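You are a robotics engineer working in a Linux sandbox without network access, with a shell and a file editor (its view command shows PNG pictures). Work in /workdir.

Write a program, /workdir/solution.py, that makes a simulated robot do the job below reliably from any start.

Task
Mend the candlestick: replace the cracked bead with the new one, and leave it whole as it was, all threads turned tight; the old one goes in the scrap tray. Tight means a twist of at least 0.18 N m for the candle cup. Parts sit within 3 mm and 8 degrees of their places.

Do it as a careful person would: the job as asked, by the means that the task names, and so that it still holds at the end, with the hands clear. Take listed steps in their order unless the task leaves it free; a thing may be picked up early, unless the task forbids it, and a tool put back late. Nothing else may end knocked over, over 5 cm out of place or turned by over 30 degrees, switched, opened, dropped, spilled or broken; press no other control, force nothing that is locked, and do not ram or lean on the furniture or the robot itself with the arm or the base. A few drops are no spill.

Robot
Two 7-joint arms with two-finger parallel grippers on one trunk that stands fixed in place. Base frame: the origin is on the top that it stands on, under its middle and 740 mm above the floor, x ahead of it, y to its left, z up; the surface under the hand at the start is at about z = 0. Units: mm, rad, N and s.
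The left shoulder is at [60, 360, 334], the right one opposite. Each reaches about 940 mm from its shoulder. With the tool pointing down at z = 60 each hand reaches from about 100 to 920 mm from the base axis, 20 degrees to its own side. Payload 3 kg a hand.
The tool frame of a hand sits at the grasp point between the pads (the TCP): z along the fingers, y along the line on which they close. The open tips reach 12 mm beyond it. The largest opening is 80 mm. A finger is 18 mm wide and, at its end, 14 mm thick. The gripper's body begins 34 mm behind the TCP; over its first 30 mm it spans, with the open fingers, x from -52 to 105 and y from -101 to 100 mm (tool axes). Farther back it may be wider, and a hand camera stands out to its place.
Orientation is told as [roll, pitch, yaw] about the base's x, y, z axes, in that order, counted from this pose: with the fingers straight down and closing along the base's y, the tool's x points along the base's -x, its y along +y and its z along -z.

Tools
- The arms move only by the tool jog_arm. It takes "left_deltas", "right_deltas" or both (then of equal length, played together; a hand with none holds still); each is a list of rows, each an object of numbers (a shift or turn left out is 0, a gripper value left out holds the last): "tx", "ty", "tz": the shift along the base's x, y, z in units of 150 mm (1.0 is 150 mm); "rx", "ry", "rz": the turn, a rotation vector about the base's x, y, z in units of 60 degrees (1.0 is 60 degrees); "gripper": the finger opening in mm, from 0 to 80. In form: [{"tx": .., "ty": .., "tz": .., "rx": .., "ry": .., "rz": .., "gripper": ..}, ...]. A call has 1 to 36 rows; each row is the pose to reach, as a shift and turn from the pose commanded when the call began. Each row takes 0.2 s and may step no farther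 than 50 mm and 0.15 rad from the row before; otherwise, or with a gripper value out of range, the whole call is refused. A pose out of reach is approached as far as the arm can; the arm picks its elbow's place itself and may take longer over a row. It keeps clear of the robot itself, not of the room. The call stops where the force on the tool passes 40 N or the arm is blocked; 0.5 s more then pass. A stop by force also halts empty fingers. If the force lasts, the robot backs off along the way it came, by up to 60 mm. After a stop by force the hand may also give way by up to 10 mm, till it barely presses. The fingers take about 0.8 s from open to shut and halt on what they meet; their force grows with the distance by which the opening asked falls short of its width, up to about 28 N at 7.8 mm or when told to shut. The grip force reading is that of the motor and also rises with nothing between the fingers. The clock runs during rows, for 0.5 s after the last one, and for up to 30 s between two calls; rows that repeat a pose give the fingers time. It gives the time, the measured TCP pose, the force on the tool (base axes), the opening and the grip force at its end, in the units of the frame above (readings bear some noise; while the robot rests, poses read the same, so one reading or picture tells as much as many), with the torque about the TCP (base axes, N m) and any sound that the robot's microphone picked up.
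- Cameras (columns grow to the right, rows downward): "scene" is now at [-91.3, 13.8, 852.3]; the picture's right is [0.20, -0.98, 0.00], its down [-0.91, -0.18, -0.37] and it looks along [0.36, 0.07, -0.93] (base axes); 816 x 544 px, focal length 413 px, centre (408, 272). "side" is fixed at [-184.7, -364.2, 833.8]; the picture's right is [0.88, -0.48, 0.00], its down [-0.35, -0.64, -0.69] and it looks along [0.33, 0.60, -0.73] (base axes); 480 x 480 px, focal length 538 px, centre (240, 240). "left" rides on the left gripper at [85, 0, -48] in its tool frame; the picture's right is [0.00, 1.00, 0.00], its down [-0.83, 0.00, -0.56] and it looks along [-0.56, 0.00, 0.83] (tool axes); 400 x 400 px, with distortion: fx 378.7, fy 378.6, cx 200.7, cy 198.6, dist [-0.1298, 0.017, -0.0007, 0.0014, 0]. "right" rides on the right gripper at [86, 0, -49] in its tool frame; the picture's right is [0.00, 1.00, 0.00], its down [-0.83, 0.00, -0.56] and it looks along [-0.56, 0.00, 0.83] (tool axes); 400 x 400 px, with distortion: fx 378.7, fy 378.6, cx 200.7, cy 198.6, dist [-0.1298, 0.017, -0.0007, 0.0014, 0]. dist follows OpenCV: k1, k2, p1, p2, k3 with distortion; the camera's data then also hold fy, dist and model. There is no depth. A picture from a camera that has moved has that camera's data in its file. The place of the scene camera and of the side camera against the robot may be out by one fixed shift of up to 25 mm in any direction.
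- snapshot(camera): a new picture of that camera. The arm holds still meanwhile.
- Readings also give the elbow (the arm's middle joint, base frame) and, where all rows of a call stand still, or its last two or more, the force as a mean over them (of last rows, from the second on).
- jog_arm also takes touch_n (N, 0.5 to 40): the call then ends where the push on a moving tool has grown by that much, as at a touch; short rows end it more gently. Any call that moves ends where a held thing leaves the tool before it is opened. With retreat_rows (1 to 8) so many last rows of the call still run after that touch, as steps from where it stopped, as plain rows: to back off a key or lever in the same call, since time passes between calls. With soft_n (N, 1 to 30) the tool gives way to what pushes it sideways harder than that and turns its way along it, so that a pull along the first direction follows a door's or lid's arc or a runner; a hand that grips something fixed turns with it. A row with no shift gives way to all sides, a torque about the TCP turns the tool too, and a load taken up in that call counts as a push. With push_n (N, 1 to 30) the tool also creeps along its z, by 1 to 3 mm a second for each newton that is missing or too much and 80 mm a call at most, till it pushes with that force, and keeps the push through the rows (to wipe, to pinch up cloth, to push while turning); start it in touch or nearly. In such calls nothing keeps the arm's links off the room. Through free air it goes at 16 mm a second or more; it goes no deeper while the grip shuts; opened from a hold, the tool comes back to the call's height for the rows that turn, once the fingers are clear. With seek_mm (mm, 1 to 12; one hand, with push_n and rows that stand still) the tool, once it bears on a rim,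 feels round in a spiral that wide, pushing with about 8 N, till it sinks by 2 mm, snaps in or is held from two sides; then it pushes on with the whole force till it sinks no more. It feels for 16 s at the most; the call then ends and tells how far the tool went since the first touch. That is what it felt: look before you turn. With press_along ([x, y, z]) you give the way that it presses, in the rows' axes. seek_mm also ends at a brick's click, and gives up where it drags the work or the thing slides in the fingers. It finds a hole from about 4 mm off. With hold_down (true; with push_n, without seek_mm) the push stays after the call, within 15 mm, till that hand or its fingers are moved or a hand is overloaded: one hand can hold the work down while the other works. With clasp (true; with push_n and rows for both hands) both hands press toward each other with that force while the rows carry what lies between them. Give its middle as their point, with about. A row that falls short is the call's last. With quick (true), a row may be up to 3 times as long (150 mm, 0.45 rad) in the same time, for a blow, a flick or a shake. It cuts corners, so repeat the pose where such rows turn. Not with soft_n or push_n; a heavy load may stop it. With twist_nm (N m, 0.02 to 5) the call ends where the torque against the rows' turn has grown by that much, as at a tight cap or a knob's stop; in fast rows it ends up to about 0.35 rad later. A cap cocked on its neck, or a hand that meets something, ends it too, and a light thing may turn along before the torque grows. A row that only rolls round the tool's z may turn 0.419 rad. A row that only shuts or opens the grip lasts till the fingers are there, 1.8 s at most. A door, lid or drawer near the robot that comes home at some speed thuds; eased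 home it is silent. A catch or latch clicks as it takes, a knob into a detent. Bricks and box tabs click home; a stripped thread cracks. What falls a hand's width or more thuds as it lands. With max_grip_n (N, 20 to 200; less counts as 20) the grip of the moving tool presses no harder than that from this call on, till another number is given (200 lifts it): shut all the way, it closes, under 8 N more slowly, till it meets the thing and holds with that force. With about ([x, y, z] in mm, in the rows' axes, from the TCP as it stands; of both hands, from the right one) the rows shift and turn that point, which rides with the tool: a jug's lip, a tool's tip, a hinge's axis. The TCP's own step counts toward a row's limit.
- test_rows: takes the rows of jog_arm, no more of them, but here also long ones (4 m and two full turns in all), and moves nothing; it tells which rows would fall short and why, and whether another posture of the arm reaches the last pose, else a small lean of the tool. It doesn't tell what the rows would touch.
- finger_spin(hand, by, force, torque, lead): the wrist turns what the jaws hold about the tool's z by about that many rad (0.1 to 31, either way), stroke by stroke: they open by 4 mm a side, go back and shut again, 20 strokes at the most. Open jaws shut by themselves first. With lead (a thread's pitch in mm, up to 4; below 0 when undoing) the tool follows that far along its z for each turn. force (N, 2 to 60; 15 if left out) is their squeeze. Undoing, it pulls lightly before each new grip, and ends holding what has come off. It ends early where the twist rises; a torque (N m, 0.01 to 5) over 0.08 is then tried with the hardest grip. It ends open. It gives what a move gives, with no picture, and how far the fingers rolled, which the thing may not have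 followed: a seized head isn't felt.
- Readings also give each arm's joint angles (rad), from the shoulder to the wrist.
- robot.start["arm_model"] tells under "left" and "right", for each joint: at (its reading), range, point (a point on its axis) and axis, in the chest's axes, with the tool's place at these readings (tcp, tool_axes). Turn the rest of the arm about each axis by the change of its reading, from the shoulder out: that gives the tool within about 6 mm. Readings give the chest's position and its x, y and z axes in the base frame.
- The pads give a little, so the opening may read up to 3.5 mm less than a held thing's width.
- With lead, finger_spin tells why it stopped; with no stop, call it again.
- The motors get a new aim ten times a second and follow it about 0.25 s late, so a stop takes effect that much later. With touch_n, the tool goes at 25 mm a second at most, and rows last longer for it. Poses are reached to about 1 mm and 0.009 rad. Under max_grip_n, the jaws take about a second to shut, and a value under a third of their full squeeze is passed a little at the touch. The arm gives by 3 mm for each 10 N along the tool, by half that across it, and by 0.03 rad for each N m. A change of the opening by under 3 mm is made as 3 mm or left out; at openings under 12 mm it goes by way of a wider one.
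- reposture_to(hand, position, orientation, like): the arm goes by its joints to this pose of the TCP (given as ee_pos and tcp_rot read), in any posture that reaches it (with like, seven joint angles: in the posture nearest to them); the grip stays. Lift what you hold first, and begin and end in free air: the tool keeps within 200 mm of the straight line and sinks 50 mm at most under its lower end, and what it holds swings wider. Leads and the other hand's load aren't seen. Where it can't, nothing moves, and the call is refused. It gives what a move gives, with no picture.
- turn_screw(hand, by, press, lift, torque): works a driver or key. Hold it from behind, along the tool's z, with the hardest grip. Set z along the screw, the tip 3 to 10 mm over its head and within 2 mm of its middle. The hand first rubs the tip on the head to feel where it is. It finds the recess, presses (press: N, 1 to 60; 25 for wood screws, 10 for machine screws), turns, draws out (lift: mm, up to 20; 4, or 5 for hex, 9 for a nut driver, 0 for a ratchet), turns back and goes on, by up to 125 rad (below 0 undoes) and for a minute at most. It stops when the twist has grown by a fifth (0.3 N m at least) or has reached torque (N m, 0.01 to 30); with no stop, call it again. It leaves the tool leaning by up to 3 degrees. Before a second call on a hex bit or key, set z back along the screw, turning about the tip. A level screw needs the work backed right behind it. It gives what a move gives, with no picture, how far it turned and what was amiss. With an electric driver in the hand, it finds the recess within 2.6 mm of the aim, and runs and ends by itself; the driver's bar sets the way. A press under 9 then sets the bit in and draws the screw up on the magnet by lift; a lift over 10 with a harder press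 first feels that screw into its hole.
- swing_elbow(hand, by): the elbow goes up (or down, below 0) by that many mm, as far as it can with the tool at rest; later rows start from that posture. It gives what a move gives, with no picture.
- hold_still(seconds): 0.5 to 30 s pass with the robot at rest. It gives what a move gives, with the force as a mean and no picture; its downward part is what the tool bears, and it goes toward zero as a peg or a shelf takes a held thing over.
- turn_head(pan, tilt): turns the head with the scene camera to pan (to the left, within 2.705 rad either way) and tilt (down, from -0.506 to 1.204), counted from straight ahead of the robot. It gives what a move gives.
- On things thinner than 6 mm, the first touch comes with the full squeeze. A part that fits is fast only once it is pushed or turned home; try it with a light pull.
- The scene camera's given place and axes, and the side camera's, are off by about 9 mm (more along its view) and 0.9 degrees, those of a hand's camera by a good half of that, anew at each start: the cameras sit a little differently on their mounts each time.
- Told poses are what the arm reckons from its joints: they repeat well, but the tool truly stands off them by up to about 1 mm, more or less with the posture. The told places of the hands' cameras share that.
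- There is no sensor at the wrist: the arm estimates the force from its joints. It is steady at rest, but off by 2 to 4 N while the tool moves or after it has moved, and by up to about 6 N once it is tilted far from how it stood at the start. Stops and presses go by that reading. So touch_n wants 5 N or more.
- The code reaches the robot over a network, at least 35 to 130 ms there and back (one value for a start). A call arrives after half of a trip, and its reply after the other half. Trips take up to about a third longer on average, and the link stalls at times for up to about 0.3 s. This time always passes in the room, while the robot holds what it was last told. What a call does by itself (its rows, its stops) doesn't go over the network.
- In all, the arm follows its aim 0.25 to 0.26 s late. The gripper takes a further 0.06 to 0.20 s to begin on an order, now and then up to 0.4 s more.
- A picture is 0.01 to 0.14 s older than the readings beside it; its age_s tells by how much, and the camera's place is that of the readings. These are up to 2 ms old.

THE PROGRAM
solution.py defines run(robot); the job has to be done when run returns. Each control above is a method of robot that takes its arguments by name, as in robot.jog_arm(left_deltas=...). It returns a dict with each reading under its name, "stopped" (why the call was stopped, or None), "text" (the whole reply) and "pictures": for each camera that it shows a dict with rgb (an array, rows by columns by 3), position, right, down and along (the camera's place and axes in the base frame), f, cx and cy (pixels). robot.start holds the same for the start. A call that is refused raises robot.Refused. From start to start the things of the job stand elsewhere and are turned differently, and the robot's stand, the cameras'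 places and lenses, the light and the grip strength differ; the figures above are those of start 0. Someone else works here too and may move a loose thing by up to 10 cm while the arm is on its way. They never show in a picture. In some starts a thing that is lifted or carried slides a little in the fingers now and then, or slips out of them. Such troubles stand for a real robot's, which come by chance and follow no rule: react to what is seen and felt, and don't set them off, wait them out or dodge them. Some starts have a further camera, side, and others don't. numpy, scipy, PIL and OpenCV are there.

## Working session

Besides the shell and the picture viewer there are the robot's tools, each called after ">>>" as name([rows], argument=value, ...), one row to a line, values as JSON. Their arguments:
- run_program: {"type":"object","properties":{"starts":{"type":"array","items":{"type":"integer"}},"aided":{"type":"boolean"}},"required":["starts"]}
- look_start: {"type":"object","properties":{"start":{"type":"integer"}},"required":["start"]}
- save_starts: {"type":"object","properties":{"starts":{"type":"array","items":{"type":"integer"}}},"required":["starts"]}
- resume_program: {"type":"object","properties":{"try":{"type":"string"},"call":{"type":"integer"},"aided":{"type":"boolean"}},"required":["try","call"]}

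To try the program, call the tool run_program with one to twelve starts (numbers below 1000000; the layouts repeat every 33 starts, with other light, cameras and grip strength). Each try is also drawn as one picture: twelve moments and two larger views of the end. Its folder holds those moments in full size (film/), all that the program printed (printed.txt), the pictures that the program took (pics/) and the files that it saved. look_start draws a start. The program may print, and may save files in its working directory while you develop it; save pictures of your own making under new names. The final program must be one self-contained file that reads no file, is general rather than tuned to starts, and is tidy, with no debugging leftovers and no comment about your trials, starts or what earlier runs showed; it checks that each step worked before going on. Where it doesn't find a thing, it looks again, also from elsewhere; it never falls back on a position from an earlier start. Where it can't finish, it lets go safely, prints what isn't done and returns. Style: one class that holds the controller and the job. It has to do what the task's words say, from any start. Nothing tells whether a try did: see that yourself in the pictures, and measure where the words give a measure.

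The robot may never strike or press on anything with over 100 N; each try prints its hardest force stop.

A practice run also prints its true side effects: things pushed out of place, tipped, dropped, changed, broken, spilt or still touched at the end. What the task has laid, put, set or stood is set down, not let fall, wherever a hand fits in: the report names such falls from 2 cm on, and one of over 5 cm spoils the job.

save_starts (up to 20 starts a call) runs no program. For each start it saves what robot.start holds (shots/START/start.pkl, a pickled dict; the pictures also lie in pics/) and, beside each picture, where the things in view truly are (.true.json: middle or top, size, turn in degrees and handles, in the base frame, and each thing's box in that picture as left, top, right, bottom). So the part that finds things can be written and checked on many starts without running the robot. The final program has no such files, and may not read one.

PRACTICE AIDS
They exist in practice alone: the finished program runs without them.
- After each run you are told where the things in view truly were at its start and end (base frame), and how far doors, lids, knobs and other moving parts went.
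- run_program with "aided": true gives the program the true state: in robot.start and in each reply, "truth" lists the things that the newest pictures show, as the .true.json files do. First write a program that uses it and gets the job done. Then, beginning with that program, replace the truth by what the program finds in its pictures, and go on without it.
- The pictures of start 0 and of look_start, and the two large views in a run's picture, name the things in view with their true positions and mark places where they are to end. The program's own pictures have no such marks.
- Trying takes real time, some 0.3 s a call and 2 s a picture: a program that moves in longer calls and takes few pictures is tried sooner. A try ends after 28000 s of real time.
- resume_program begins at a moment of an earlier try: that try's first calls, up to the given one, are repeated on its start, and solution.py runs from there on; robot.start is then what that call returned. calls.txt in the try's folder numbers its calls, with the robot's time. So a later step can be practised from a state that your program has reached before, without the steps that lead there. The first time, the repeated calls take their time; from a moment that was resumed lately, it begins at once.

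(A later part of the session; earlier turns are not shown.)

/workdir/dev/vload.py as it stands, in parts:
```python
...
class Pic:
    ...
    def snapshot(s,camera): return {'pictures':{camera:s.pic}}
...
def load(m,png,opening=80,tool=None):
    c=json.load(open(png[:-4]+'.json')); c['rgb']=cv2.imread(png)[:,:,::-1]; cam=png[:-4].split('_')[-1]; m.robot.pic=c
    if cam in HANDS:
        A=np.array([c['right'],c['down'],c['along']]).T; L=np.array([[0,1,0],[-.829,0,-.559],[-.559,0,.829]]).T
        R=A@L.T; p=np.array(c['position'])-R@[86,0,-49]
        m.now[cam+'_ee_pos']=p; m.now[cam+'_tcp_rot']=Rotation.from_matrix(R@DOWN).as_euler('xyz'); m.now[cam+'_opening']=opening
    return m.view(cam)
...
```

>>> run_program(starts=[100,101,102,103,104,105,106,107,108,109,110,111])

```text
start 100: the program ran to its end; ended at 553 s after 339 calls; force stops 0; side effects: none; picture: runs/030_start100/film.png
truly, at the start (base frame, mm): candlestick foot middle [189.0, 42.0, 81.0], turned -105.0 degrees; large bead middle [189.0, 42.0, 51.0], turned -105.0 degrees; bead middle [247.0, -98.0, 18.0], turned 39.0 degrees; flat bead middle [189.0, 42.0, 117.0], turned -105.0 degrees; small bead middle [189.0, 42.0, 140.0], turned -105.0 degrees; candle cup middle [189.0, 42.0, 173.0], turned -105.0 degrees; cracked bead middle [189.0, 42.0, 90.0], turned -105.0 degrees; scrap tray top [43.0, -156.0, 4.0], turned -82.0 degrees; candlestick leaflet middle [428.0, 24.0, 133.0], turned -79.0 degrees
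truly, at the end (base frame, mm): candlestick foot middle [189.0, 46.0, 81.0], turned -112.0 degrees; large bead middle [189.0, 47.0, 51.0], turned -114.0 degrees; bead middle [189.0, 46.0, 90.0], turned -45.0 degrees; flat bead middle [189.0, 46.0, 117.0], turned -140.0 degrees; small bead middle [190.0, 46.0, 140.0], turned -85.0 degrees; candle cup middle [189.0, 46.0, 173.0], turned -69.0 degrees; cracked bead middle [43.0, -156.0, 22.0], turned -178.0 degrees; scrap tray top [43.0, -156.0, 4.0], turned -82.0 degrees
The candlestick is mended.

start 101: the program ran to its end; ended at 529 s after 324 calls; force stops 0; side effects: none; picture: runs/030_start101/film.png
truly, at the start (base frame, mm): candlestick foot middle [53.0, -144.0, 81.0], turned -59.0 degrees; large bead middle [53.0, -144.0, 51.0], turned -59.0 degrees; bead middle [268.0, -89.0, 18.0], turned -3.0 degrees; flat bead middle [53.0, -144.0, 117.0], turned -59.0 degrees; small bead middle [53.0, -144.0, 140.0], turned -59.0 degrees; candle cup middle [53.0, -144.0, 173.0], turned -59.0 degrees; cracked bead middle [53.0, -144.0, 90.0], turned -59.0 degrees; scrap tray top [230.0, -318.0, 4.0], turned -62.0 degrees; candlestick leaflet middle [427.0, -97.0, 133.0], turned -92.0 degrees; scrap tray middle [230.0, -318.0, 12.0], turned -62.0 degrees
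truly, at the end (base frame, mm): candlestick foot middle [48.0, -145.0, 81.0], turned -67.0 degrees; large bead middle [48.0, -145.0, 51.0], turned -67.0 degrees; bead middle [48.0, -146.0, 90.0], turned 153.0 degrees; flat bead middle [48.0, -146.0, 117.0], turned -66.0 degrees; small bead middle [48.0, -146.0, 140.0], turned 13.0 degrees; candle cup middle [48.0, -145.0, 173.0], turned 59.0 degrees; cracked bead middle [232.0, -313.0, 22.0], turned -28.0 degrees; scrap tray top [230.0, -318.0, 4.0], turned -62.0 degrees; scrap tray middle [230.0, -318.0, 12.0], turned -62.0 degrees
The candlestick is mended.

start 102: the program ran to its end; ended at 536 s after 336 calls; force stops 0; side effects: none; picture: runs/030_start102/film.png
truly, at the start (base frame, mm): candlestick foot middle [264.0, -37.0, 81.0], turned -124.0 degrees; large bead middle [264.0, -37.0, 51.0], turned -124.0 degrees; bead middle [222.0, -159.0, 18.0], turned 121.0 degrees; flat bead middle [264.0, -37.0, 117.0], turned -124.0 degrees; small bead middle [264.0, -37.0, 140.0], turned -124.0 degrees; candle cup middle [264.0, -37.0, 173.0], turned -124.0 degrees; cracked bead middle [264.0, -37.0, 90.0], turned -124.0 degrees; scrap tray top [61.0, -137.0, 4.0], turned -71.0 degrees; candlestick leaflet middle [482.0, 93.0, 133.0], turned -81.0 degrees
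truly, at the end (base frame, mm): candlestick foot middle [265.0, -37.0, 81.0], turned -146.0 degrees; large bead middle [265.0, -37.0, 51.0], turned -146.0 degrees; bead middle [266.0, -37.0, 90.0], turned 39.0 degrees; flat bead middle [265.0, -36.0, 117.0], turned -149.0 degrees; small bead middle [265.0, -36.0, 140.0], turned -103.0 degrees; candle cup middle [265.0, -37.0, 173.0], turned 15.0 degrees; cracked bead middle [59.0, -138.0, 22.0], turned -48.0 degrees; scrap tray top [61.0, -137.0, 4.0], turned -71.0 degrees
The candlestick is mended.

start 103: the program ran to its end; ended at 560 s after 355 calls; force stops 0; side effects: none; picture: runs/030_start103/film.png
truly, at the start (base frame, mm): candlestick foot middle [184.0, 111.0, 81.0], turned -17.0 degrees; large bead middle [184.0, 111.0, 51.0], turned -17.0 degrees; bead middle [155.0, -8.0, 18.0], turned 24.0 degrees; flat bead middle [184.0, 111.0, 117.0], turned -17.0 degrees; small bead middle [184.0, 111.0, 140.0], turned -17.0 degrees; candle cup middle [184.0, 111.0, 173.0], turned -17.0 degrees; cracked bead middle [184.0, 111.0, 90.0], turned -17.0 degrees; scrap tray top [154.0, -183.0, 4.0], turned 67.0 degrees; candlestick leaflet middle [403.0, 108.0, 133.0], turned -102.0 degrees
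truly, at the end (base frame, mm): candlestick foot middle [184.0, 113.0, 81.0], turned -22.0 degrees; large bead middle [184.0, 113.0, 51.0], turned -22.0 degrees; bead middle [184.0, 112.0, 90.0], turned 142.0 degrees; flat bead middle [184.0, 113.0, 117.0], turned -59.0 degrees; small bead middle [184.0, 113.0, 140.0], turned -111.0 degrees; candle cup middle [184.0, 113.0, 173.0], turned 91.0 degrees; cracked bead middle [152.0, -183.0, 22.0], turned -77.0 degrees; scrap tray top [154.0, -183.0, 4.0], turned 67.0 degrees
The candlestick is mended.

start 104: the program ran to its end; ended at 522 s after 325 calls; force stops 0; side effects: none; picture: runs/030_start104/film.png
truly, at the start (base frame, mm): candlestick foot middle [277.0, -24.0, 81.0], turned -83.0 degrees; large bead middle [277.0, -24.0, 51.0], turned -83.0 degrees; bead middle [185.0, 107.0, 18.0], turned -81.0 degrees; flat bead middle [277.0, -24.0, 117.0], turned -83.0 degrees; small bead middle [277.0, -24.0, 140.0], turned -83.0 degrees; candle cup middle [277.0, -24.0, 173.0], turned -83.0 degrees; cracked bead middle [277.0, -24.0, 90.0], turned -83.0 degrees; scrap tray top [102.0, -164.0, 4.0], turned 177.0 degrees; candlestick leaflet middle [497.0, 57.0, 133.0], turned -88.0 degrees
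truly, at the end (base frame, mm): candlestick foot middle [280.0, -18.0, 81.0], turned -93.0 degrees; large bead middle [280.0, -18.0, 51.0], turned -93.0 degrees; bead middle [280.0, -18.0, 90.0], turned -35.0 degrees; flat bead middle [279.0, -18.0, 117.0], turned -86.0 degrees; small bead middle [279.0, -18.0, 140.0], turned -93.0 degrees; candle cup middle [280.0, -18.0, 173.0], turned -118.0 degrees; cracked bead middle [103.0, -166.0, 22.0], turned -109.0 degrees; scrap tray top [102.0, -164.0, 4.0], turned 177.0 degrees
The candlestick is mended.

start 105: the program ran to its end; ended at 583 s after 356 calls; force stops 0; side effects: none; picture: runs/030_start105/film.png
truly, at the start (base frame, mm): candlestick foot middle [177.0, 141.0, 81.0], turned -165.0 degrees; large bead middle [177.0, 141.0, 51.0], turned -165.0 degrees; bead middle [18.0, 92.0, 18.0], turned 170.0 degrees; flat bead middle [177.0, 141.0, 117.0], turned -165.0 degrees; small bead middle [177.0, 141.0, 140.0], turned -165.0 degrees; candle cup middle [177.0, 141.0, 173.0], turned -165.0 degrees; cracked bead middle [177.0, 141.0, 90.0], turned -165.0 degrees; scrap tray top [139.0, -86.0, 4.0], turned -5.0 degrees; candlestick leaflet middle [404.0, 216.0, 133.0], turned -99.0 degrees
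truly, at the end (base frame, mm): candlestick foot middle [179.0, 150.0, 81.0], turned 178.0 degrees; large bead middle [179.0, 150.0, 51.0], turned 178.0 degrees; bead middle [179.0, 150.0, 90.0], turned -178.0 degrees; flat bead middle [179.0, 150.0, 117.0], turned -104.0 degrees; small bead middle [179.0, 150.0, 140.0], turned 174.0 degrees; candle cup middle [179.0, 150.0, 173.0], turned -81.0 degrees; cracked bead middle [139.0, -85.0, 22.0], turned 61.0 degrees; scrap tray top [139.0, -86.0, 4.0], turned -5.0 degrees; candlestick leaflet middle [404.0, 216.0, 133.0], turned -99.0 degrees
The candlestick is mended.

start 106: the program ran to its end; ended at 582 s after 356 calls; force stops 0; side effects: none; picture: runs/030_start106/film.png
truly, at the start (base frame, mm): candlestick foot middle [215.0, 126.0, 81.0], turned -154.0 degrees; large bead middle [215.0, 126.0, 51.0], turned -154.0 degrees; bead middle [90.0, -3.0, 18.0], turned 27.0 degrees; flat bead middle [215.0, 126.0, 117.0], turned -154.0 degrees; small bead middle [215.0, 126.0, 140.0], turned -154.0 degrees; candle cup middle [215.0, 126.0, 173.0], turned -154.0 degrees; cracked bead middle [215.0, 126.0, 90.0], turned -154.0 degrees; scrap tray top [40.0, -154.0, 4.0], turned -58.0 degrees; candlestick leaflet middle [440.0, 206.0, 133.0], turned -87.0 degrees
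truly, at the end (base frame, mm): candlestick foot middle [215.0, 127.0, 81.0], turned -156.0 degrees; large bead middle [215.0, 127.0, 51.0], turned -156.0 degrees; bead middle [215.0, 126.0, 90.0], turned -48.0 degrees; flat bead middle [215.0, 126.0, 117.0], turned -158.0 degrees; small bead middle [215.0, 126.0, 140.0], turned -145.0 degrees; candle cup middle [215.0, 127.0, 173.0], turned 6.0 degrees; cracked bead middle [36.0, -154.0, 22.0], turned 147.0 degrees; scrap tray top [40.0, -154.0, 4.0], turned -58.0 degrees; candlestick leaflet middle [440.0, 206.0, 133.0], turned -87.0 degrees
The candlestick is mended.

start 107: the program ran to its end; ended at 877 s after 616 calls; force stops 0; side effects: none; picture: runs/030_start107/film.png
truly, at the start (base frame, mm): candlestick foot middle [164.0, 241.0, 81.0], turned -118.0 degrees; large bead middle [164.0, 241.0, 51.0], turned -118.0 degrees; bead middle [91.0, 43.0, 18.0], turned 16.0 degrees; flat bead middle [164.0, 241.0, 117.0], turned -118.0 degrees; small bead middle [164.0, 241.0, 140.0], turned -118.0 degrees; candle cup middle [164.0, 241.0, 173.0], turned -118.0 degrees; cracked bead middle [164.0, 241.0, 90.0], turned -118.0 degrees; scrap tray top [179.0, -139.0, 4.0], turned 116.0 degrees; candlestick leaflet middle [475.0, 83.0, 133.0], turned -78.0 degrees
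truly, at the end (base frame, mm): candlestick foot middle [165.0, 251.0, 81.0], turned -143.0 degrees; large bead middle [165.0, 251.0, 51.0], turned -143.0 degrees; bead middle [166.0, 252.0, 90.0], turned -26.0 degrees; flat bead middle [165.0, 252.0, 117.0], turned -145.0 degrees; small bead middle [166.0, 252.0, 140.0], turned 139.0 degrees; candle cup middle [165.0, 251.0, 173.0], turned 30.0 degrees; cracked bead middle [179.0, -139.0, 22.0], turned -56.0 degrees; scrap tray top [179.0, -139.0, 4.0], turned 116.0 degrees
Trouble: the fingers missed the small bead.
Trouble: the fingers missed the small bead.
Trouble: the fingers missed the small bead.
Trouble: the fingers missed the small bead.
Trouble: the fingers missed the small bead.
Trouble: the fingers missed the small bead.
The candlestick is mended.

start 108: the program ran to its end; ended at 579 s after 366 calls; force stops 0; side effects: none; picture: runs/030_start108/film.png
truly, at the start (base frame, mm): candlestick foot middle [100.0, 134.0, 81.0], turned -60.0 degrees; large bead middle [100.0, 134.0, 51.0], turned -60.0 degrees; bead middle [124.0, 26.0, 18.0], turned -3.0 degrees; flat bead middle [100.0, 134.0, 117.0], turned -60.0 degrees; small bead middle [100.0, 134.0, 140.0], turned -60.0 degrees; candle cup middle [100.0, 134.0, 173.0], turned -60.0 degrees; cracked bead middle [100.0, 134.0, 90.0], turned -60.0 degrees; scrap tray top [58.0, -150.0, 4.0], turned -111.0 degrees; candlestick leaflet middle [437.0, 128.0, 133.0], turned -102.0 degrees
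truly, at the end (base frame, mm): candlestick foot middle [96.0, 147.0, 81.0], turned -92.0 degrees; large bead middle [96.0, 147.0, 51.0], turned -92.0 degrees; bead middle [96.0, 148.0, 90.0], turned 7.0 degrees; flat bead middle [96.0, 148.0, 117.0], turned -96.0 degrees; small bead middle [96.0, 148.0, 140.0], turned -91.0 degrees; candle cup middle [96.0, 147.0, 173.0], turned 53.0 degrees; cracked bead middle [58.0, -149.0, 22.0], turned -57.0 degrees; scrap tray top [58.0, -150.0, 4.0], turned -111.0 degrees
The candlestick is mended.

start 109: the program ran to its end; ended at 580 s after 374 calls; force stops 0; side effects: none; picture: runs/030_start109/film.png
truly, at the start (base frame, mm): candlestick foot middle [156.0, 127.0, 81.0], turned -58.0 degrees; large bead middle [156.0, 127.0, 51.0], turned -58.0 degrees; bead middle [108.0, -20.0, 18.0], turned 134.0 degrees; flat bead middle [156.0, 127.0, 117.0], turned -58.0 degrees; small bead middle [156.0, 127.0, 140.0], turned -58.0 degrees; candle cup middle [156.0, 127.0, 173.0], turned -58.0 degrees; cracked bead middle [156.0, 127.0, 90.0], turned -58.0 degrees; scrap tray top [144.0, -161.0, 4.0], turned -58.0 degrees; candlestick leaflet middle [374.0, 209.0, 133.0], turned -94.0 degrees
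truly, at the end (base frame, mm): candlestick foot middle [157.0, 127.0, 81.0], turned -60.0 degrees; large bead middle [157.0, 127.0, 51.0], turned -60.0 degrees; bead middle [156.0, 127.0, 90.0], turned -79.0 degrees; flat bead middle [156.0, 127.0, 117.0], turned -58.0 degrees; small bead middle [156.0, 127.0, 140.0], turned -60.0 degrees; candle cup middle [157.0, 127.0, 173.0], turned -72.0 degrees; cracked bead middle [141.0, -162.0, 22.0], turned -102.0 degrees; scrap tray top [144.0, -161.0, 4.0], turned -58.0 degrees; candlestick leaflet middle [374.0, 209.0, 133.0], turned -94.0 degrees
Trouble: the new bead isn't where it was.
The candlestick is mended.

start 110: the program ran to its end; ended at 526 s after 327 calls; force stops 0; side effects: none; picture: runs/030_start110/film.png
truly, at the start (base frame, mm): candlestick foot middle [237.0, -67.0, 81.0], turned -139.0 degrees; large bead middle [237.0, -67.0, 51.0], turned -139.0 degrees; bead middle [45.0, -158.0, 18.0], turned -17.0 degrees; flat bead middle [237.0, -67.0, 117.0], turned -139.0 degrees; small bead middle [237.0, -67.0, 140.0], turned -139.0 degrees; candle cup middle [237.0, -67.0, 173.0], turned -139.0 degrees; cracked bead middle [237.0, -67.0, 90.0], turned -139.0 degrees; scrap tray top [211.0, -224.0, 4.0], turned -9.0 degrees; candlestick leaflet middle [505.0, -84.0, 133.0], turned -89.0 degrees
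truly, at the end (base frame, mm): candlestick foot middle [238.0, -72.0, 81.0], turned -147.0 degrees; large bead middle [238.0, -73.0, 51.0], turned -147.0 degrees; bead middle [238.0, -72.0, 90.0], turned -101.0 degrees; flat bead middle [238.0, -72.0, 117.0], turned 163.0 degrees; small bead middle [238.0, -73.0, 140.0], turned -149.0 degrees; candle cup middle [238.0, -72.0, 173.0], turned 12.0 degrees; cracked bead middle [212.0, -226.0, 22.0], turned 12.0 degrees; scrap tray top [211.0, -224.0, 4.0], turned -9.0 degrees; scrap tray middle [211.0, -224.0, 12.0], turned -9.0 degrees
The candlestick is mended.

start 111: the program ran to its end; ended at 542 s after 335 calls; force stops 0; side effects: none; picture: runs/030_start111/film.png
truly, at the start (base frame, mm): candlestick foot middle [169.0, 142.0, 81.0], turned -45.0 degrees; large bead middle [169.0, 142.0, 51.0], turned -45.0 degrees; bead middle [153.0, 13.0, 18.0], turned -72.0 degrees; flat bead middle [169.0, 142.0, 117.0], turned -45.0 degrees; small bead middle [169.0, 142.0, 140.0], turned -45.0 degrees; candle cup middle [169.0, 142.0, 173.0], turned -45.0 degrees; cracked bead middle [169.0, 142.0, 90.0], turned -45.0 degrees; scrap tray top [71.0, -157.0, 4.0], turned -74.0 degrees; candlestick leaflet middle [439.0, 68.0, 133.0], turned -84.0 degrees
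truly, at the end (base frame, mm): candlestick foot middle [165.0, 147.0, 81.0], turned -64.0 degrees; large bead middle [165.0, 147.0, 51.0], turned -64.0 degrees; bead middle [164.0, 147.0, 90.0], turned -124.0 degrees; flat bead middle [164.0, 147.0, 117.0], turned -76.0 degrees; small bead middle [164.0, 147.0, 140.0], turned -3.0 degrees; candle cup middle [165.0, 147.0, 173.0], turned -115.0 degrees; cracked bead middle [71.0, -157.0, 22.0], turned 3.0 degrees; scrap tray top [71.0, -157.0, 4.0], turned -74.0 degrees
The candlestick is mended.
```

```bash
cd /workdir; cp solution.py solution_base30.py; ls runs/030_start107 runs/030_start107/pics | head -100 | tr '\n' ' '; echo; sed -n 1,12p runs/030_start107/calls.txt | cut -c1-260; cat runs/030_start107/printed.txt
```

```text
runs/030_start107: calls.txt film film.png pics printed.txt solution.py  runs/030_start107/pics: 000_left.json 000_left.png 000_right.json 000_right.png 000_scene.json 000_scene.png 000_side.json 000_side.png 008_scene.json 008_scene.png 015_right.json 015_right.png 018_right.json 018_right.png 022_right.json 022_right.png 025_right.json 025_right.png 028_right.json 028_right.png 039_right.json 039_right.png 050_right.json 050_right.png 062_right.json 062_right.png 073_right.json 073_right.png 084_right.json 084_right.png 095_right.json 095_right.png 106_right.json 106_right.png 116_right.json 116_right.png 127_right.json 127_right.png 138_right.json 138_right.png 148_right.json 148_right.png 158_right.json 158_right.png 168_right.json 168_right.png 178_right.json 178_right.png 189_right.json 189_right.png 198_right.json 198_right.png 208_right.json 208_right.png 218_right.json 218_right.png 228_right.json 228_right.png 237_right.json 237_right.png 241_right.json 241_right.png 248_right.json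 248_right.png 251_right.json 251_right.png 259_right.json 259_right.png 266_right.json 266_right.png 268_right.json 268_right.png 277_right.json 277_right.png 283_right.json 283_right.png 287_right.json 287_right.png 296_right.json 296_right.png 302_right.json 302_right.png 306_right.json 306_right.png 313_right.json 313_right.png 323_right.json 323_right.png 327_right.json 327_right.png 336_right.json 
1 2.0 s reposture_to
2 3.5 s reposture_to
3 5.5 s reposture_to
4 6.7 s reposture_to
5 8.3 s reposture_to
6 9.4 s turn_head
7 9.5 s snapshot
8 12.3 s reposture_to
9 14.1 s reposture_to
10 16.7 s reposture_to
11 18.2 s reposture_to
12 19.8 s reposture_to
Trouble: the fingers missed the small bead.
Trouble: the fingers missed the small bead.
Trouble: the fingers missed the small bead.
Trouble: the fingers missed the small bead.
Trouble: the fingers missed the small bead.
Trouble: the fingers missed the small bead.
The candlestick is mended.
```

View /workdir/runs/030_start107/film.png

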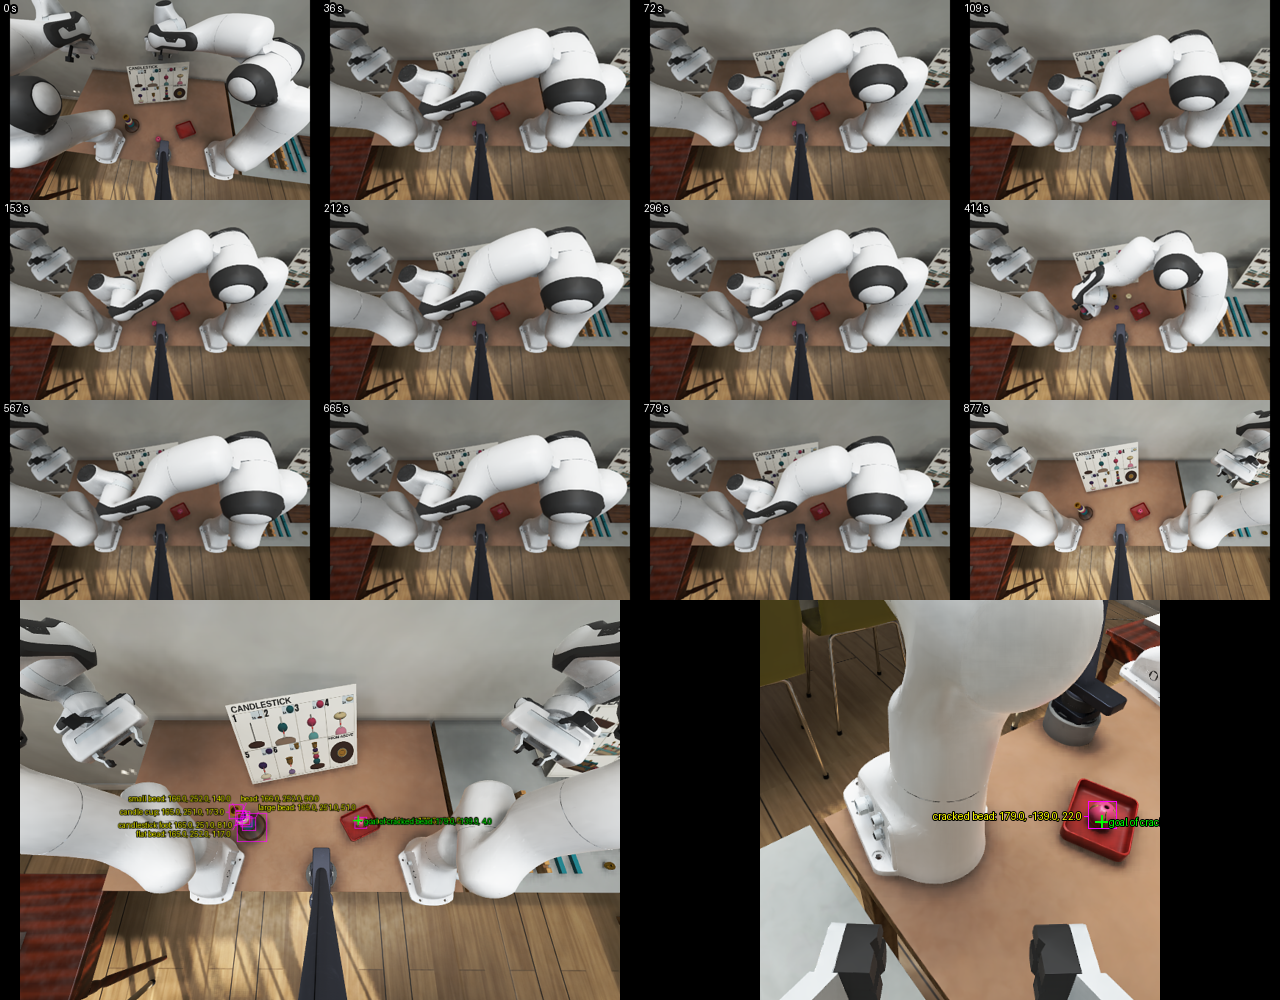

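```bash
cd /workdir; cat src/*.py dev/log.py > solution.py; sed -n 236,420p runs/030_start107/calls.txt | awk '{printf "%s:%s:%s ", $1,$2,substr($4,1,4)}' | fold -w 220; echo; for r in runs/028_start*; do echo $r; grep -h "push_n" $r/log.txt | sed 's/.*foot \[[^]]*\] y\(-\?[0-9]*\).*/\1/' | tr '\n' ' '; grep "wound" $r/log.txt | tail -3 | sed 's/ *wound//' | tr '\n' '|'; echo; done
```

```text
236:348.1:jog_ 237:350.3:repo 238:352.8:repo 239:352.9:snap 240:356.3:jog_ 241:357.3:jog_ 242:358.4:jog_ 243:359.6:jog_ 244:360.9:jog_ 245:361.0:snap 246:363.1:repo 247:364.6:repo 248:366.1:repo 249:366.1:snap 250:367.5:
jog_ 251:368.3:jog_ 252:370.9:jog_ 253:372.4:jog_ 254:375.9:jog_ 255:377.2:repo 256:379.1:repo 257:379.1:snap 258:382.8:jog_ 259:383.7:jog_ 260:384.9:jog_ 261:386.4:jog_ 262:388.0:jog_ 263:388.1:snap 264:390.3:repo 265:3
91.8:repo 266:391.8:snap 267:393.5:jog_ 268:394.3:jog_ 269:396.9:jog_ 270:398.4:jog_ 271:400.1:jog_ 272:402.0:repo 273:402.0:snap 274:403.9:jog_ 275:404.6:jog_ 276:406.8:jog_ 277:410.8:jog_ 278:411.5:jog_ 279:412.3:jog_ 
280:414.4:jog_ 281:415.7:jog_ 282:415.8:snap 283:418.9:repo 284:420.5:repo 285:421.9:repo 286:421.9:snap 287:423.3:jog_ 288:424.1:jog_ 289:426.7:jog_ 290:428.3:jog_ 291:429.9:jog_ 292:432.0:repo 293:433.5:repo 294:434.9:
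repo 295:434.9:snap 296:437.0:jog_ 297:437.7:jog_ 298:439.9:jog_ 299:442.2:jog_ 300:443.2:jog_ 301:444.7:jog_ 302:444.8:snap 303:447.4:repo 304:447.5:snap 305:448.9:jog_ 306:449.7:jog_ 307:452.4:jog_ 308:453.2:jog_ 309:4
54.7:jog_ 310:456.9:repo 311:458.0:repo 312:459.1:repo 313:459.2:snap 314:460.4:jog_ 315:461.1:jog_ 316:463.8:jog_ 317:464.6:jog_ 318:465.9:jog_ 319:468.2:repo 320:469.3:repo 321:470.3:repo 322:470.3:snap 323:471.6:jog_ 
324:472.3:jog_ 325:475.0:jog_ 326:475.7:jog_ 327:477.3:jog_ 328:479.7:repo 329:481.0:repo 330:481.1:snap 331:482.2:jog_ 332:483.0:jog_ 333:485.8:jog_ 334:486.6:jog_ 335:488.1:jog_ 336:490.2:repo 337:491.3:repo 338:492.5:
repo 339:492.5:snap 340:493.7:jog_ 341:494.4:jog_ 342:497.2:jog_ 343:498.0:jog_ 344:499.5:jog_ 345:502.0:repo 346:504.0:repo 347:506.0:repo 348:507.0:repo 349:507.0:snap 350:508.2:jog_ 351:508.9:jog_ 352:511.6:jog_ 353:5
12.4:jog_ 354:513.9:jog_ 355:516.2:repo 356:517.4:repo 357:518.6:repo 358:518.6:snap 359:519.9:jog_ 360:520.7:jog_ 361:523.3:jog_ 362:525.0:jog_ 363:526.7:jog_ 364:529.0:repo 365:529.0:snap 366:531.0:jog_ 367:531.8:jog_ 
368:534.0:jog_ 369:535.7:jog_ 370:536.5:jog_ 371:537.2:jog_ 372:538.6:jog_ 373:540.1:jog_ 374:540.2:snap 375:543.0:repo 376:543.0:snap 377:545.8:repo 378:545.8:snap 379:547.3:jog_ 380:548.0:jog_ 381:550.6:jog_ 382:552.1:
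jog_ 383:553.9:jog_ 384:555.7:repo 385:557.5:repo 386:557.5:snap 387:559.4:jog_ 388:560.1:jog_ 389:562.1:jog_ 390:563.5:jog_ 391:565.0:jog_ 392:565.1:snap 393:567.2:repo 394:567.2:snap 395:568.2:jog_ 396:569.0:jog_ 397:5
71.6:jog_ 398:572.8:jog_ 399:574.9:jog_ 400:576.3:jog_ 401:577.1:jog_ 402:578.4:jog_ 403:580.6:repo 404:580.6:snap 405:582.2:jog_ 406:583.0:jog_ 407:585.6:jog_ 408:586.8:jog_ 409:588.9:jog_ 410:590.3:jog_ 411:591.0:jog_ 
412:592.4:jog_ 413:594.6:repo 414:594.6:snap 415:595.6:jog_ 416:596.4:jog_ 417:599.0:jog_ 418:600.2:jog_ 419:602.4:jog_ 420:603.8:jog_ 
runs/028_start12
-38 -38 -38 -37 -37 -36 -36 -36 -37 -37 -38 -39 -39 -41 -42 -48  18.85 twists () M [0.17, 0.17, -0.07] rel 294.0| 19.30 twists (0.25) M [0.11, 0.1, 0.23] rel 269.0| 19.75 twists (0.29) M [0.26, 0.02, 0] rel 256.0|
runs/028_start13
-74 -74 -74 -74 -73 -73 -73 -73 -73 -73 -73 -73 -73 -76 -78 -88 -93  19.30 twists (0.19) M [0.17, 0.18, 0.12] rel 114.0| 19.75 twists (0.19, 0.24) M [0.23, 0.23, 0.1] rel 102.0| 20.20 twists (0.24, 0.28) M [0.22, 0.03, 0] rel 99.0|
runs/028_start17
-98 -98 -98 -97 -97 -97 -97 -96 -97 -97 -97 -96 -97 -97 -100 -107  18.85 twists () M [0.2, 0.22, -0.01] rel 104.0| 19.30 twists (0.31) M [0.08, 0.09, 0.0] rel 82.0| 19.75 twists (0.33) M [0.17, -0.05, 0] rel 64.0|
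runs/028_start18
-102 -102 -101 -101 -101 -101 -101 -101 -101 -101 -101 -101 -101 -101 -101 -101 -101 -101 -101 -101 -101 -101 -102 -102 -102 -102 -102 -102 -102 -102 -102 -102 -102 -102 -103 -103 -103 -104 -106 -112 -120  19.30 twists (0.20) M [0.06, 0.06, -0.02] rel 39.0| 19.75 twists (0.20, 0.26) M [0.04, 0.06, -0.09] rel 26.0| 20.20 twists (0.26, 0.33) M [0.05, -0.12, 0] rel 24.0|
runs/028_start20
-85 -85 -85 -85 -85 -85 -85 -84 -87 -87 -88 -88 -88 -90 -92 -94 -108  19.30 twists () M [0.03, 0.02, -0.13] rel 145.0| 19.75 twists (0.67) M [-0.06, -0.06, -0.14] rel 123.0| 20.20 twists (0.18) M [0.09, -0.15, 0] rel 119.0|
runs/028_start21
-109 -109 -109 -109 -109 -109 -109 -109 -109 -109 -109 -109 -109 -109 -111 -114  18.85 twists () M [0.23, 0.22, 0.08] rel 87.0| 19.30 twists (0.24) M [0.09, 0.08, 0.03] rel 64.0| 19.75 twists (0.40) M [0.12, -0.02, 0] rel 51.0|
runs/028_start23
-162 -162 -162 -162 -162 -162 -162 -162 -162 -162 -162 -162 -162 -162 -164 -170 -175  19.30 twists (0.21) M [0.01, -0.01, -0.1] rel 25.0| 19.75 twists (0.21, 0.26) M [0.04, 0.04, 0.04] rel 13.0| 20.20 twists (0.26, 0.42) M [-0.08, -0.06, 0] rel 13.0|
runs/028_start24
-21 -21 -21 -20 -20 -20 -20 -20 -21 -22 -23 -24 -25 -26 -28 -35 -37 -44  19.75 twists (0.29) M [0.29, 0.29, 0.2] rel 9.0| 20.20 twists (0.29) M [0.2, 0.19, 0.23] rel 8.0| 20.65 twists (0.32) M [0.31, 0.13, 0] rel 7.0|
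runs/028_start26
-61 -58 -58 -58 -58 -58 -58 -58 -58 -58 -58 -59 -61 -63 -68 -76  18.85 twists () M [0.03, 0.04, -0.05] rel 281.0| 19.30 twists (0.20) M [-0.09, -0.09, 0.08] rel 261.0| 19.75 twists (0.40) M [0.0, 0.08, 0] rel 245.0|
runs/028_start28
-109 -108 -108 -108 -108 -107 -107 -106 -106 -106 -107 -107 -107 -107 -109 -117  18.85 twists () M [-0.05, -0.04, -0.09] rel 48.0| 19.30 twists (0.22) M [-0.03, -0.01, -0.1] rel 25.0| 19.75 twists (0.59) M [-0.19, -0.02, 0] rel 9.0|
runs/028_start29
-98 -98 -98 -98 -98 -98 -97 -97 -98 -98 -98 -98 -98 -100 -101 -105 -113  19.30 twists (0.23) M [0.03, 0.03, -0.04] rel 16.0| 19.75 twists (0.23, 0.20) M [-0.02, -0.03, 0.08] rel 3.0| 20.20 twists (0.20, 0.32) M [0.01, -0.05, 0] rel 1.0|
runs/028_start30
-123 -122 -121 -121 -121 -120 -120 -120 -125 -128 -128 -129 -131 -132 -137 -143 -152  19.30 twists () M [-0.05, -0.04, -0.05] rel 231.0| 19.75 twists (0.33) M [-0.1, -0.11, -0.2] rel 212.0| 20.20 twists (0.41) M [-0.08, -0.13, 0] rel 202.0|
```

>>> run_program(starts=[107,108], aided=true)

```text
start 107: the program ran to its end; ended at 799 s after 552 calls; force stops 0; side effects: none; picture: runs/031_start107/film.png
truly, at the start (base frame, mm): candlestick foot middle [164.0, 241.0, 81.0], turned -118.0 degrees; large bead middle [164.0, 241.0, 51.0], turned -118.0 degrees; bead middle [91.0, 43.0, 18.0], turned 16.0 degrees; flat bead middle [164.0, 241.0, 117.0], turned -118.0 degrees; small bead middle [164.0, 241.0, 140.0], turned -118.0 degrees; candle cup middle [164.0, 241.0, 173.0], turned -118.0 degrees; cracked bead middle [164.0, 241.0, 90.0], turned -118.0 degrees; scrap tray top [179.0, -139.0, 4.0], turned 116.0 degrees; candlestick leaflet middle [475.0, 83.0, 133.0], turned -78.0 degrees
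truly, at the end (base frame, mm): candlestick foot middle [164.0, 253.0, 81.0], turned -132.0 degrees; large bead middle [164.0, 253.0, 51.0], turned -133.0 degrees; bead middle [164.0, 253.0, 90.0], turned -15.0 degrees; flat bead middle [164.0, 253.0, 117.0], turned -141.0 degrees; small bead middle [164.0, 253.0, 140.0], turned -137.0 degrees; candle cup middle [164.0, 253.0, 173.0], turned 67.0 degrees; cracked bead middle [179.0, -138.0, 22.0], turned -56.0 degrees; scrap tray top [179.0, -139.0, 4.0], turned 116.0 degrees
1 The candlestick is mended.

start 108: the program ran to its end; ended at 557 s after 356 calls; force stops 0; side effects: none; picture: runs/031_start108/film.png
truly, at the start (base frame, mm): candlestick foot middle [100.0, 134.0, 81.0], turned -60.0 degrees; large bead middle [100.0, 134.0, 51.0], turned -60.0 degrees; bead middle [124.0, 26.0, 18.0], turned -3.0 degrees; flat bead middle [100.0, 134.0, 117.0], turned -60.0 degrees; small bead middle [100.0, 134.0, 140.0], turned -60.0 degrees; candle cup middle [100.0, 134.0, 173.0], turned -60.0 degrees; cracked bead middle [100.0, 134.0, 90.0], turned -60.0 degrees; scrap tray top [58.0, -150.0, 4.0], turned -111.0 degrees; candlestick leaflet middle [437.0, 128.0, 133.0], turned -102.0 degrees
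truly, at the end (base frame, mm): candlestick foot middle [98.0, 137.0, 81.0], turned -74.0 degrees; large bead middle [98.0, 137.0, 51.0], turned -74.0 degrees; bead middle [98.0, 138.0, 90.0], turned 24.0 degrees; flat bead middle [97.0, 138.0, 117.0], turned -76.0 degrees; small bead middle [98.0, 138.0, 140.0], turned -71.0 degrees; candle cup middle [98.0, 137.0, 173.0], turned 85.0 degrees; cracked bead middle [58.0, -149.0, 22.0], turned -56.0 degrees; scrap tray top [58.0, -150.0, 4.0], turned -111.0 degrees
1 The candlestick is mended.
```

```bash
cd /workdir; cat > solution.py <<'EOF'
def run(robot):
    s = robot.start
    print(s["text"][:1500])
    r = robot.snapshot(camera="right")
    for t in r.get("truth", ()): print(t["name"], t.get("centre") or t.get("top"), t.get("tilt"))
    r = robot.snapshot(camera="side")
    r = robot.snapshot(camera="scene")
EOF
sed -n 300,312p runs/030_start107/calls.txt; ls runs/030_start107/pics | grep png | tr '\n' ' '
```

```text
300 443.2 s jog_arm
301 444.7 s jog_arm
302 444.8 s snapshot
303 447.4 s reposture_to
304 447.5 s snapshot
305 448.9 s jog_arm
306 449.7 s jog_arm
307 452.4 s jog_arm
308 453.2 s jog_arm
309 454.7 s jog_arm
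310 456.9 s reposture_to
311 458.0 s reposture_to
312 459.1 s reposture_to
000_left.png 000_right.png 000_scene.png 000_side.png 008_scene.png 015_right.png 018_right.png 022_right.png 025_right.png 028_right.png 039_right.png 050_right.png 062_right.png 073_right.png 084_right.png 095_right.png 106_right.png 116_right.png 127_right.png 138_right.png 148_right.png 158_right.png 168_right.png 178_right.png 189_right.png 198_right.png 208_right.png 218_right.png 228_right.png 237_right.png 241_right.png 248_right.png 251_right.png 259_right.png 266_right.png 268_right.png 277_right.png 283_right.png 287_right.png 296_right.png 302_right.png 306_right.png 313_right.png 323_right.png 327_right.png 336_right.png 344_right.png 346_right.png 355_right.png 365_right.png 373_right.png 383_right.png 393_right.png 403_right.png 410_right.png 420_right.png 422_right.png 424_right.png 432_right.png 438_right.png 441_right.png 451_right.png 461_right.png 472_right.png 482_right.png 493_right.png 503_right.png 513_right.png 524_right.png 534_right.png 545_right.png 555_right.png 565_right.png 576_right.png 586_right.png 596_right.png 607_right.png 617_right.png 627_right.png 638_right.png 648_right.png 658_right.png 668_right.png 
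```

>>> resume_program(try="runs/030_start107", call=307, aided=true)

```text
start 107: the program ran to its end; ended at 453 s after 3 calls; force stops 0; side effects: cs cup is still touched; picture: runs/032_start107/film.png
truly, at the start (base frame, mm): candlestick foot middle [164.0, 241.0, 81.0], turned -118.0 degrees; large bead middle [164.0, 241.0, 51.0], turned -118.0 degrees; bead middle [91.0, 43.0, 18.0], turned 16.0 degrees; flat bead middle [164.0, 241.0, 117.0], turned -118.0 degrees; small bead middle [164.0, 241.0, 140.0], turned -118.0 degrees; candle cup middle [164.0, 241.0, 173.0], turned -118.0 degrees; cracked bead middle [164.0, 241.0, 90.0], turned -118.0 degrees; scrap tray top [179.0, -139.0, 4.0], turned 116.0 degrees; candlestick leaflet middle [475.0, 83.0, 133.0], turned -78.0 degrees
truly, at the end (base frame, mm): candlestick foot middle [165.0, 243.0, 81.0], turned -117.0 degrees; large bead middle [165.0, 243.0, 51.0], turned -116.0 degrees; bead middle [166.0, 243.0, 90.0], turned 1.0 degrees; flat bead middle [165.0, 243.0, 118.0], turned -117.0 degrees; small bead middle [210.0, 30.0, 13.0], turned -131.0 degrees; cracked bead middle [179.0, -139.0, 22.0], turned -56.0 degrees; scrap tray top [179.0, -139.0, 4.0], turned 116.0 degrees; scrap tray middle [179.0, -139.0, 12.0], turned 116.0 degrees; candlestick leaflet middle [475.0, 83.0, 133.0], turned -78.0 degrees
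clock: 452.4
left_ee_pos: [284.7, 517.9, 311.0]
left_tcp_rot: [-0.497, 1.164, 0.166]
left_contact_force: [2.0, -2.0, -2.1]
left_moment: [0.25, 0.2, -0.2]
left_opening: 80.1
left_grip_force: 0.0
left_joint angles: [1.061, -0.178, -1.689, 2.243, 0.003, 2.086, -0.012]
left_elbow: [100.0, 456.9, 642.8]
right_ee_pos: [214.8, 25.1, 23.1]
right_tcp_rot: [0.007, 0.696, -0.782]
right_contact_force: [-0.8, 1.2, 1.5]
right_moment: [-0.04, -0.03, -0.01]
right_opening: 49.6
right_grip_force: 0.0
right_joint angles: [0.661, 0.435, 0.374, 2.52, 1.489, 0.525, 0.344]
right_elbow: [200.8, -212.1, 588.1]
right joints allow a turn about the tool's z of: [1.745, -4.014]
chest position: [0.1, -0.0, 334.0]
chest axes: [[1.0, 0.0, 0.0], [0.0, 1.0, 0.0], [0.0, 0.0, 1.0]]
head pan, tilt: [0.0, 1.201]
stopped in row 9 (right hand): the force on the tool changed by as much as was asked; the commanded pose now lies on the row's line, as far along as the tool got
candlestick foot [165.0, 243.0, 81.0] 0
large bead [165.0, 243.0, 51.0] 0
bead [166.0, 243.0, 90.0] 0
flat bead [165.0, 243.0, 118.0] 0
small bead [210.0, 30.0, 13.0] 0
candle cup [287.0, 47.0, 20.0] 0
cracked bead [179.0, -139.0, 22.0] 0
scrap tray [179.0, -139.0, 4.0] None
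scrap tray [179.0, -139.0, 12.0] 0
candlestick leaflet [475.0, 83.0, 133.0] 0
```

```bash
cd /workdir; python3 - <<'EOF'
import json,cv2,numpy as np
names=[237,241,248,251,259,266,268,277,283,287,296,302,306,313,323,327,336,344]
ims=[]
for n in names:
    im=cv2.imread(f"runs/030_start107/pics/{n:03d}_right.png"); j=json.load(open(f"runs/030_start107/pics/{n:03d}_right.json"))
    im=cv2.resize(im,(260,260)); cv2.putText(im,f"{n} {[int(v) for v in j['position']]}",(3,14),0,0.45,(255,255,255),1); ims.append(im)
cv2.imwrite("view/m.png",np.vstack([np.hstack(ims[i:i+6]) for i in (0,6,12)]))
EOF
grep -n "loose cup\|locate cup" runs/031_start107/log.txt | head
```

```text
209:      locate cup ([223.76, 122.68, 20.0], 0.00, 0.74) true [239, 119, 20] y-9 t0
210:   loose cup ([238.59, 120.59, 20.0], [0.0, -0.0, 1.0]) true [239, 119, 20] y-9 t0
333:      locate cup ([248.85, 112.85, 20.0], 0.00, 0.80) true [239, 119, 20] y-9 t0
334:   loose cup ([240.14, 119.41, 20.0], [0.0, -0.0, 1.0]) true [239, 119, 20] y-9 t0
```

View /workdir/view/m.png

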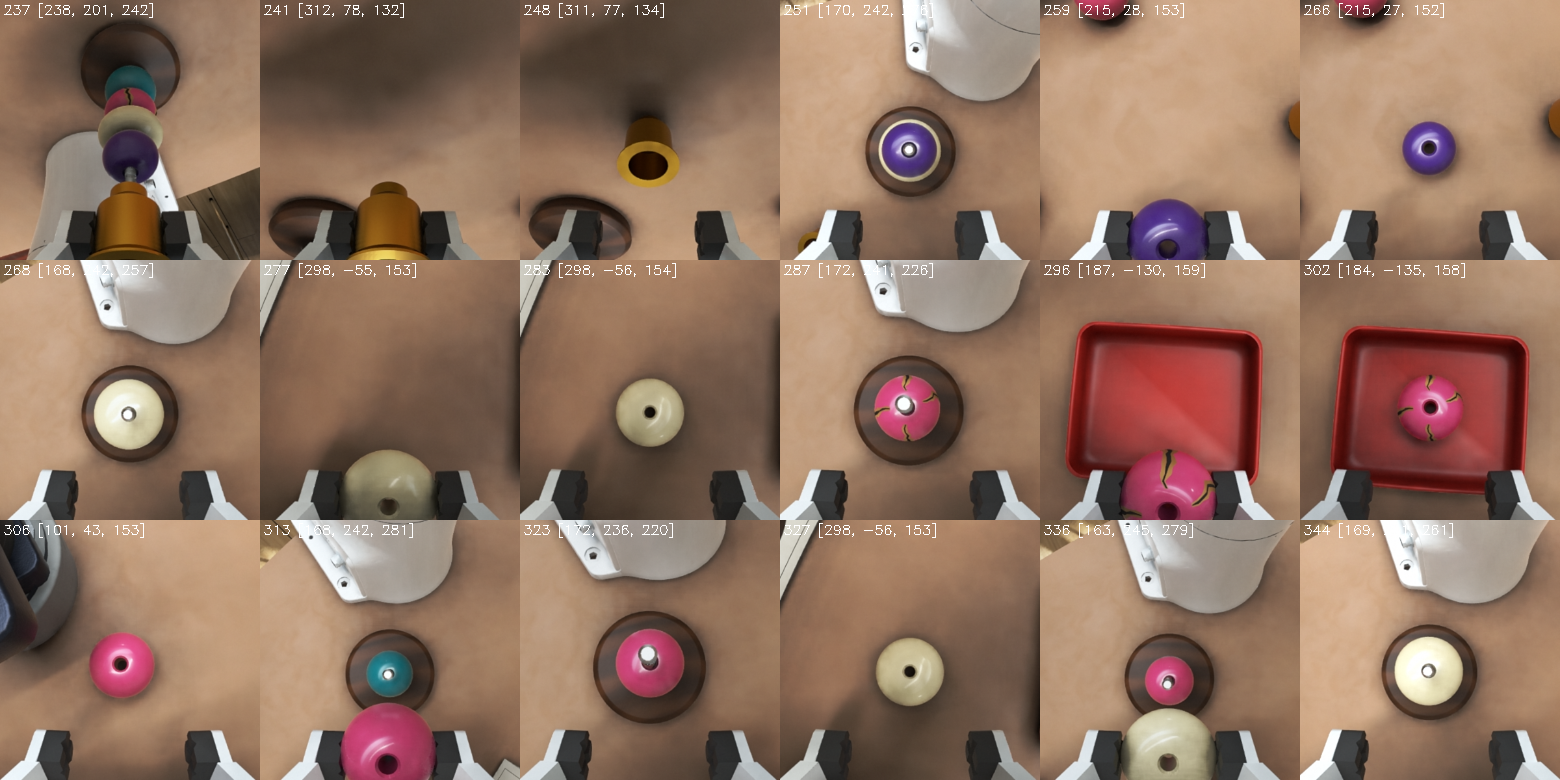

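```bash
cd /workdir; python3 - <<'EOF'
import json,cv2,numpy as np
for n,(u,v),z in ((248,(128,162),40),(251,(28,247),30),(259,(262,120),30),(266,(262,120),30)):
    j=json.load(open(f"runs/030_start107/pics/{n:03d}_right.json"))
    u,v=u*400/260,v*400/260
    K=np.array([[j['f'],0,j['cx']],[0,j.get('fy',j['f']),j['cy']],[0,0,1]])
    x,y=cv2.undistortPoints(np.array([[[u,v]]],float),K,np.array(j['dist']))[0,0]
    d=x*np.array(j['right'])+y*np.array(j['down'])+np.array(j['along']); p=np.array(j['position'])
    print(n,(p+d*(z-p[2])/d[2]).round())
EOF
grep -c . runs/031_start107/log.txt; grep -n "push_n" runs/031_start107/log.txt | cut -c1-330 | sed -n '1,5p;36,50p'
```

```text
248 [239. 122.  40.]
251 [236. 116.  30.]
259 [234.  96.  30.]
266 [235.  95.  30.]
546
43:      [28] jog_arm {'push_n': 14.0} p[163.8, 241.8, 180.7] yaw 2.47 F[-0.9, -6.3, 15.4] M[-0.28, 0.05, 0.12] op 29.4 [1.016, 0.403, 0.405, 1.972, -0.215, 0.812, -0.929] None  foot [164, 241, 81] y-118 t0 cup [164, 242, 173] y-67 t0
51:      [37] jog_arm {'push_n': 14.0} p[164.2, 241.7, 180.0] yaw 2.62 F[-1.5, -7.0, 15.6] M[-0.4, 0.1, 0.0] op 29.7 [0.955, 0.414, 0.469, 1.972, -0.248, 0.812, -1.054] None  foot [164, 241, 81] y-118 t0 cup [164, 241, 173] y-7 t0
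59:      [46] jog_arm {'push_n': 14.0} p[163.9, 241.7, 181.0] yaw 2.62 F[-0.7, -5.4, 14.2] M[-0.4, 0.01, 0.04] op 29.7 [0.927, 0.419, 0.499, 1.972, -0.265, 0.815, -1.04] None  foot [164, 241, 81] y-118 t0 cup [164, 242, 173] y53 t0
67:      [55] jog_arm {'push_n': 14.0} p[164.4, 242.0, 181.1] yaw 2.62 F[-1.7, -5.4, 16.1] M[-0.23, 0.12, 0.03] op 29.7 [0.96, 0.412, 0.464, 1.972, -0.25, 0.812, -1.052] None  foot [164, 242, 81] y-118 t0 cup [164, 242, 174] y113 t0
75:      [64] jog_arm {'push_n': 14.0} p[164.5, 242.1, 181.7] yaw 2.62 F[-0.4, -5.5, 14.7] M[-0.18, 0.14, -0.01] op 29.7 [0.932, 0.421, 0.496, 1.967, -0.271, 0.822, -1.04] None  foot [164, 242, 81] y-118 t0 cup [164, 242, 174] y173 t0
490:      [493] jog_arm {'push_n': 14.0} p[164.3, 247.4, 180.5] yaw 1.57 F[-2.0, -3.7, 12.5] M[-0.18, 0.16, 0.09] op 29.7 [1.504, 0.387, -0.11, 1.957, 0.058, 0.798, -0.209] None  foot [164, 247, 81] y-120 t0 cup [164, 248, 173] y-124 t0
499:      [503] jog_arm {'push_n': 14.0} p[164.0, 248.1, 180.4] yaw 1.66 F[-1.6, -4.6, 13.7] M[-0.51, 0.1, -0.02] op 29.4 [1.52, 0.391, -0.126, 1.951, 0.065, 0.806, -0.3] None  foot [164, 248, 81] y-120 t0 cup [164, 248, 173] y-164 t0
508:      [513] jog_arm {'push_n': 14.0} p[163.8, 247.8, 180.5] yaw 1.68 F[-1.1, -5.4, 12.1] M[-0.19, 0.17, 0.05] op 29.4 [1.504, 0.389, -0.11, 1.953, 0.056, 0.803, -0.319] None  foot [164, 248, 81] y-120 t0 cup [164, 248, 173] y143 t0
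517:      [523] jog_arm {'push_n': 14.0} p[164.0, 248.8, 181.0] yaw 1.91 F[-3.6, -4.7, 12.8] M[-0.12, 0.18, 0.15] op 29.4 [1.487, 0.391, -0.091, 1.948, 0.051, 0.806, -0.545] None  foot [163, 248, 81] y-121 t0 cup [164, 249, 173] y118 t0
526:      [533] jog_arm {'push_n': 14.0} p[162.4, 250.0, 180.7] yaw 1.91 F[-2.1, 0.9, 12.9] M[-0.13, 0.18, 0.19] op 29.7 [1.508, 0.393, -0.11, 1.948, 0.058, 0.801, -0.548] None  foot [162, 250, 81] y-125 t0 cup [163, 250, 173] y92 t0
535:      [543] jog_arm {'push_n': 14.0} p[164.2, 252.9, 180.6] yaw 1.92 F[1.6, 0.4, 15.5] M[-0.13, 0.19, 0.43] op 29.4 [1.508, 0.4, -0.112, 1.937, 0.061, 0.803, -0.555] None  foot [164, 253, 81] y-132 t0 cup [164, 253, 173] y67 t0
```

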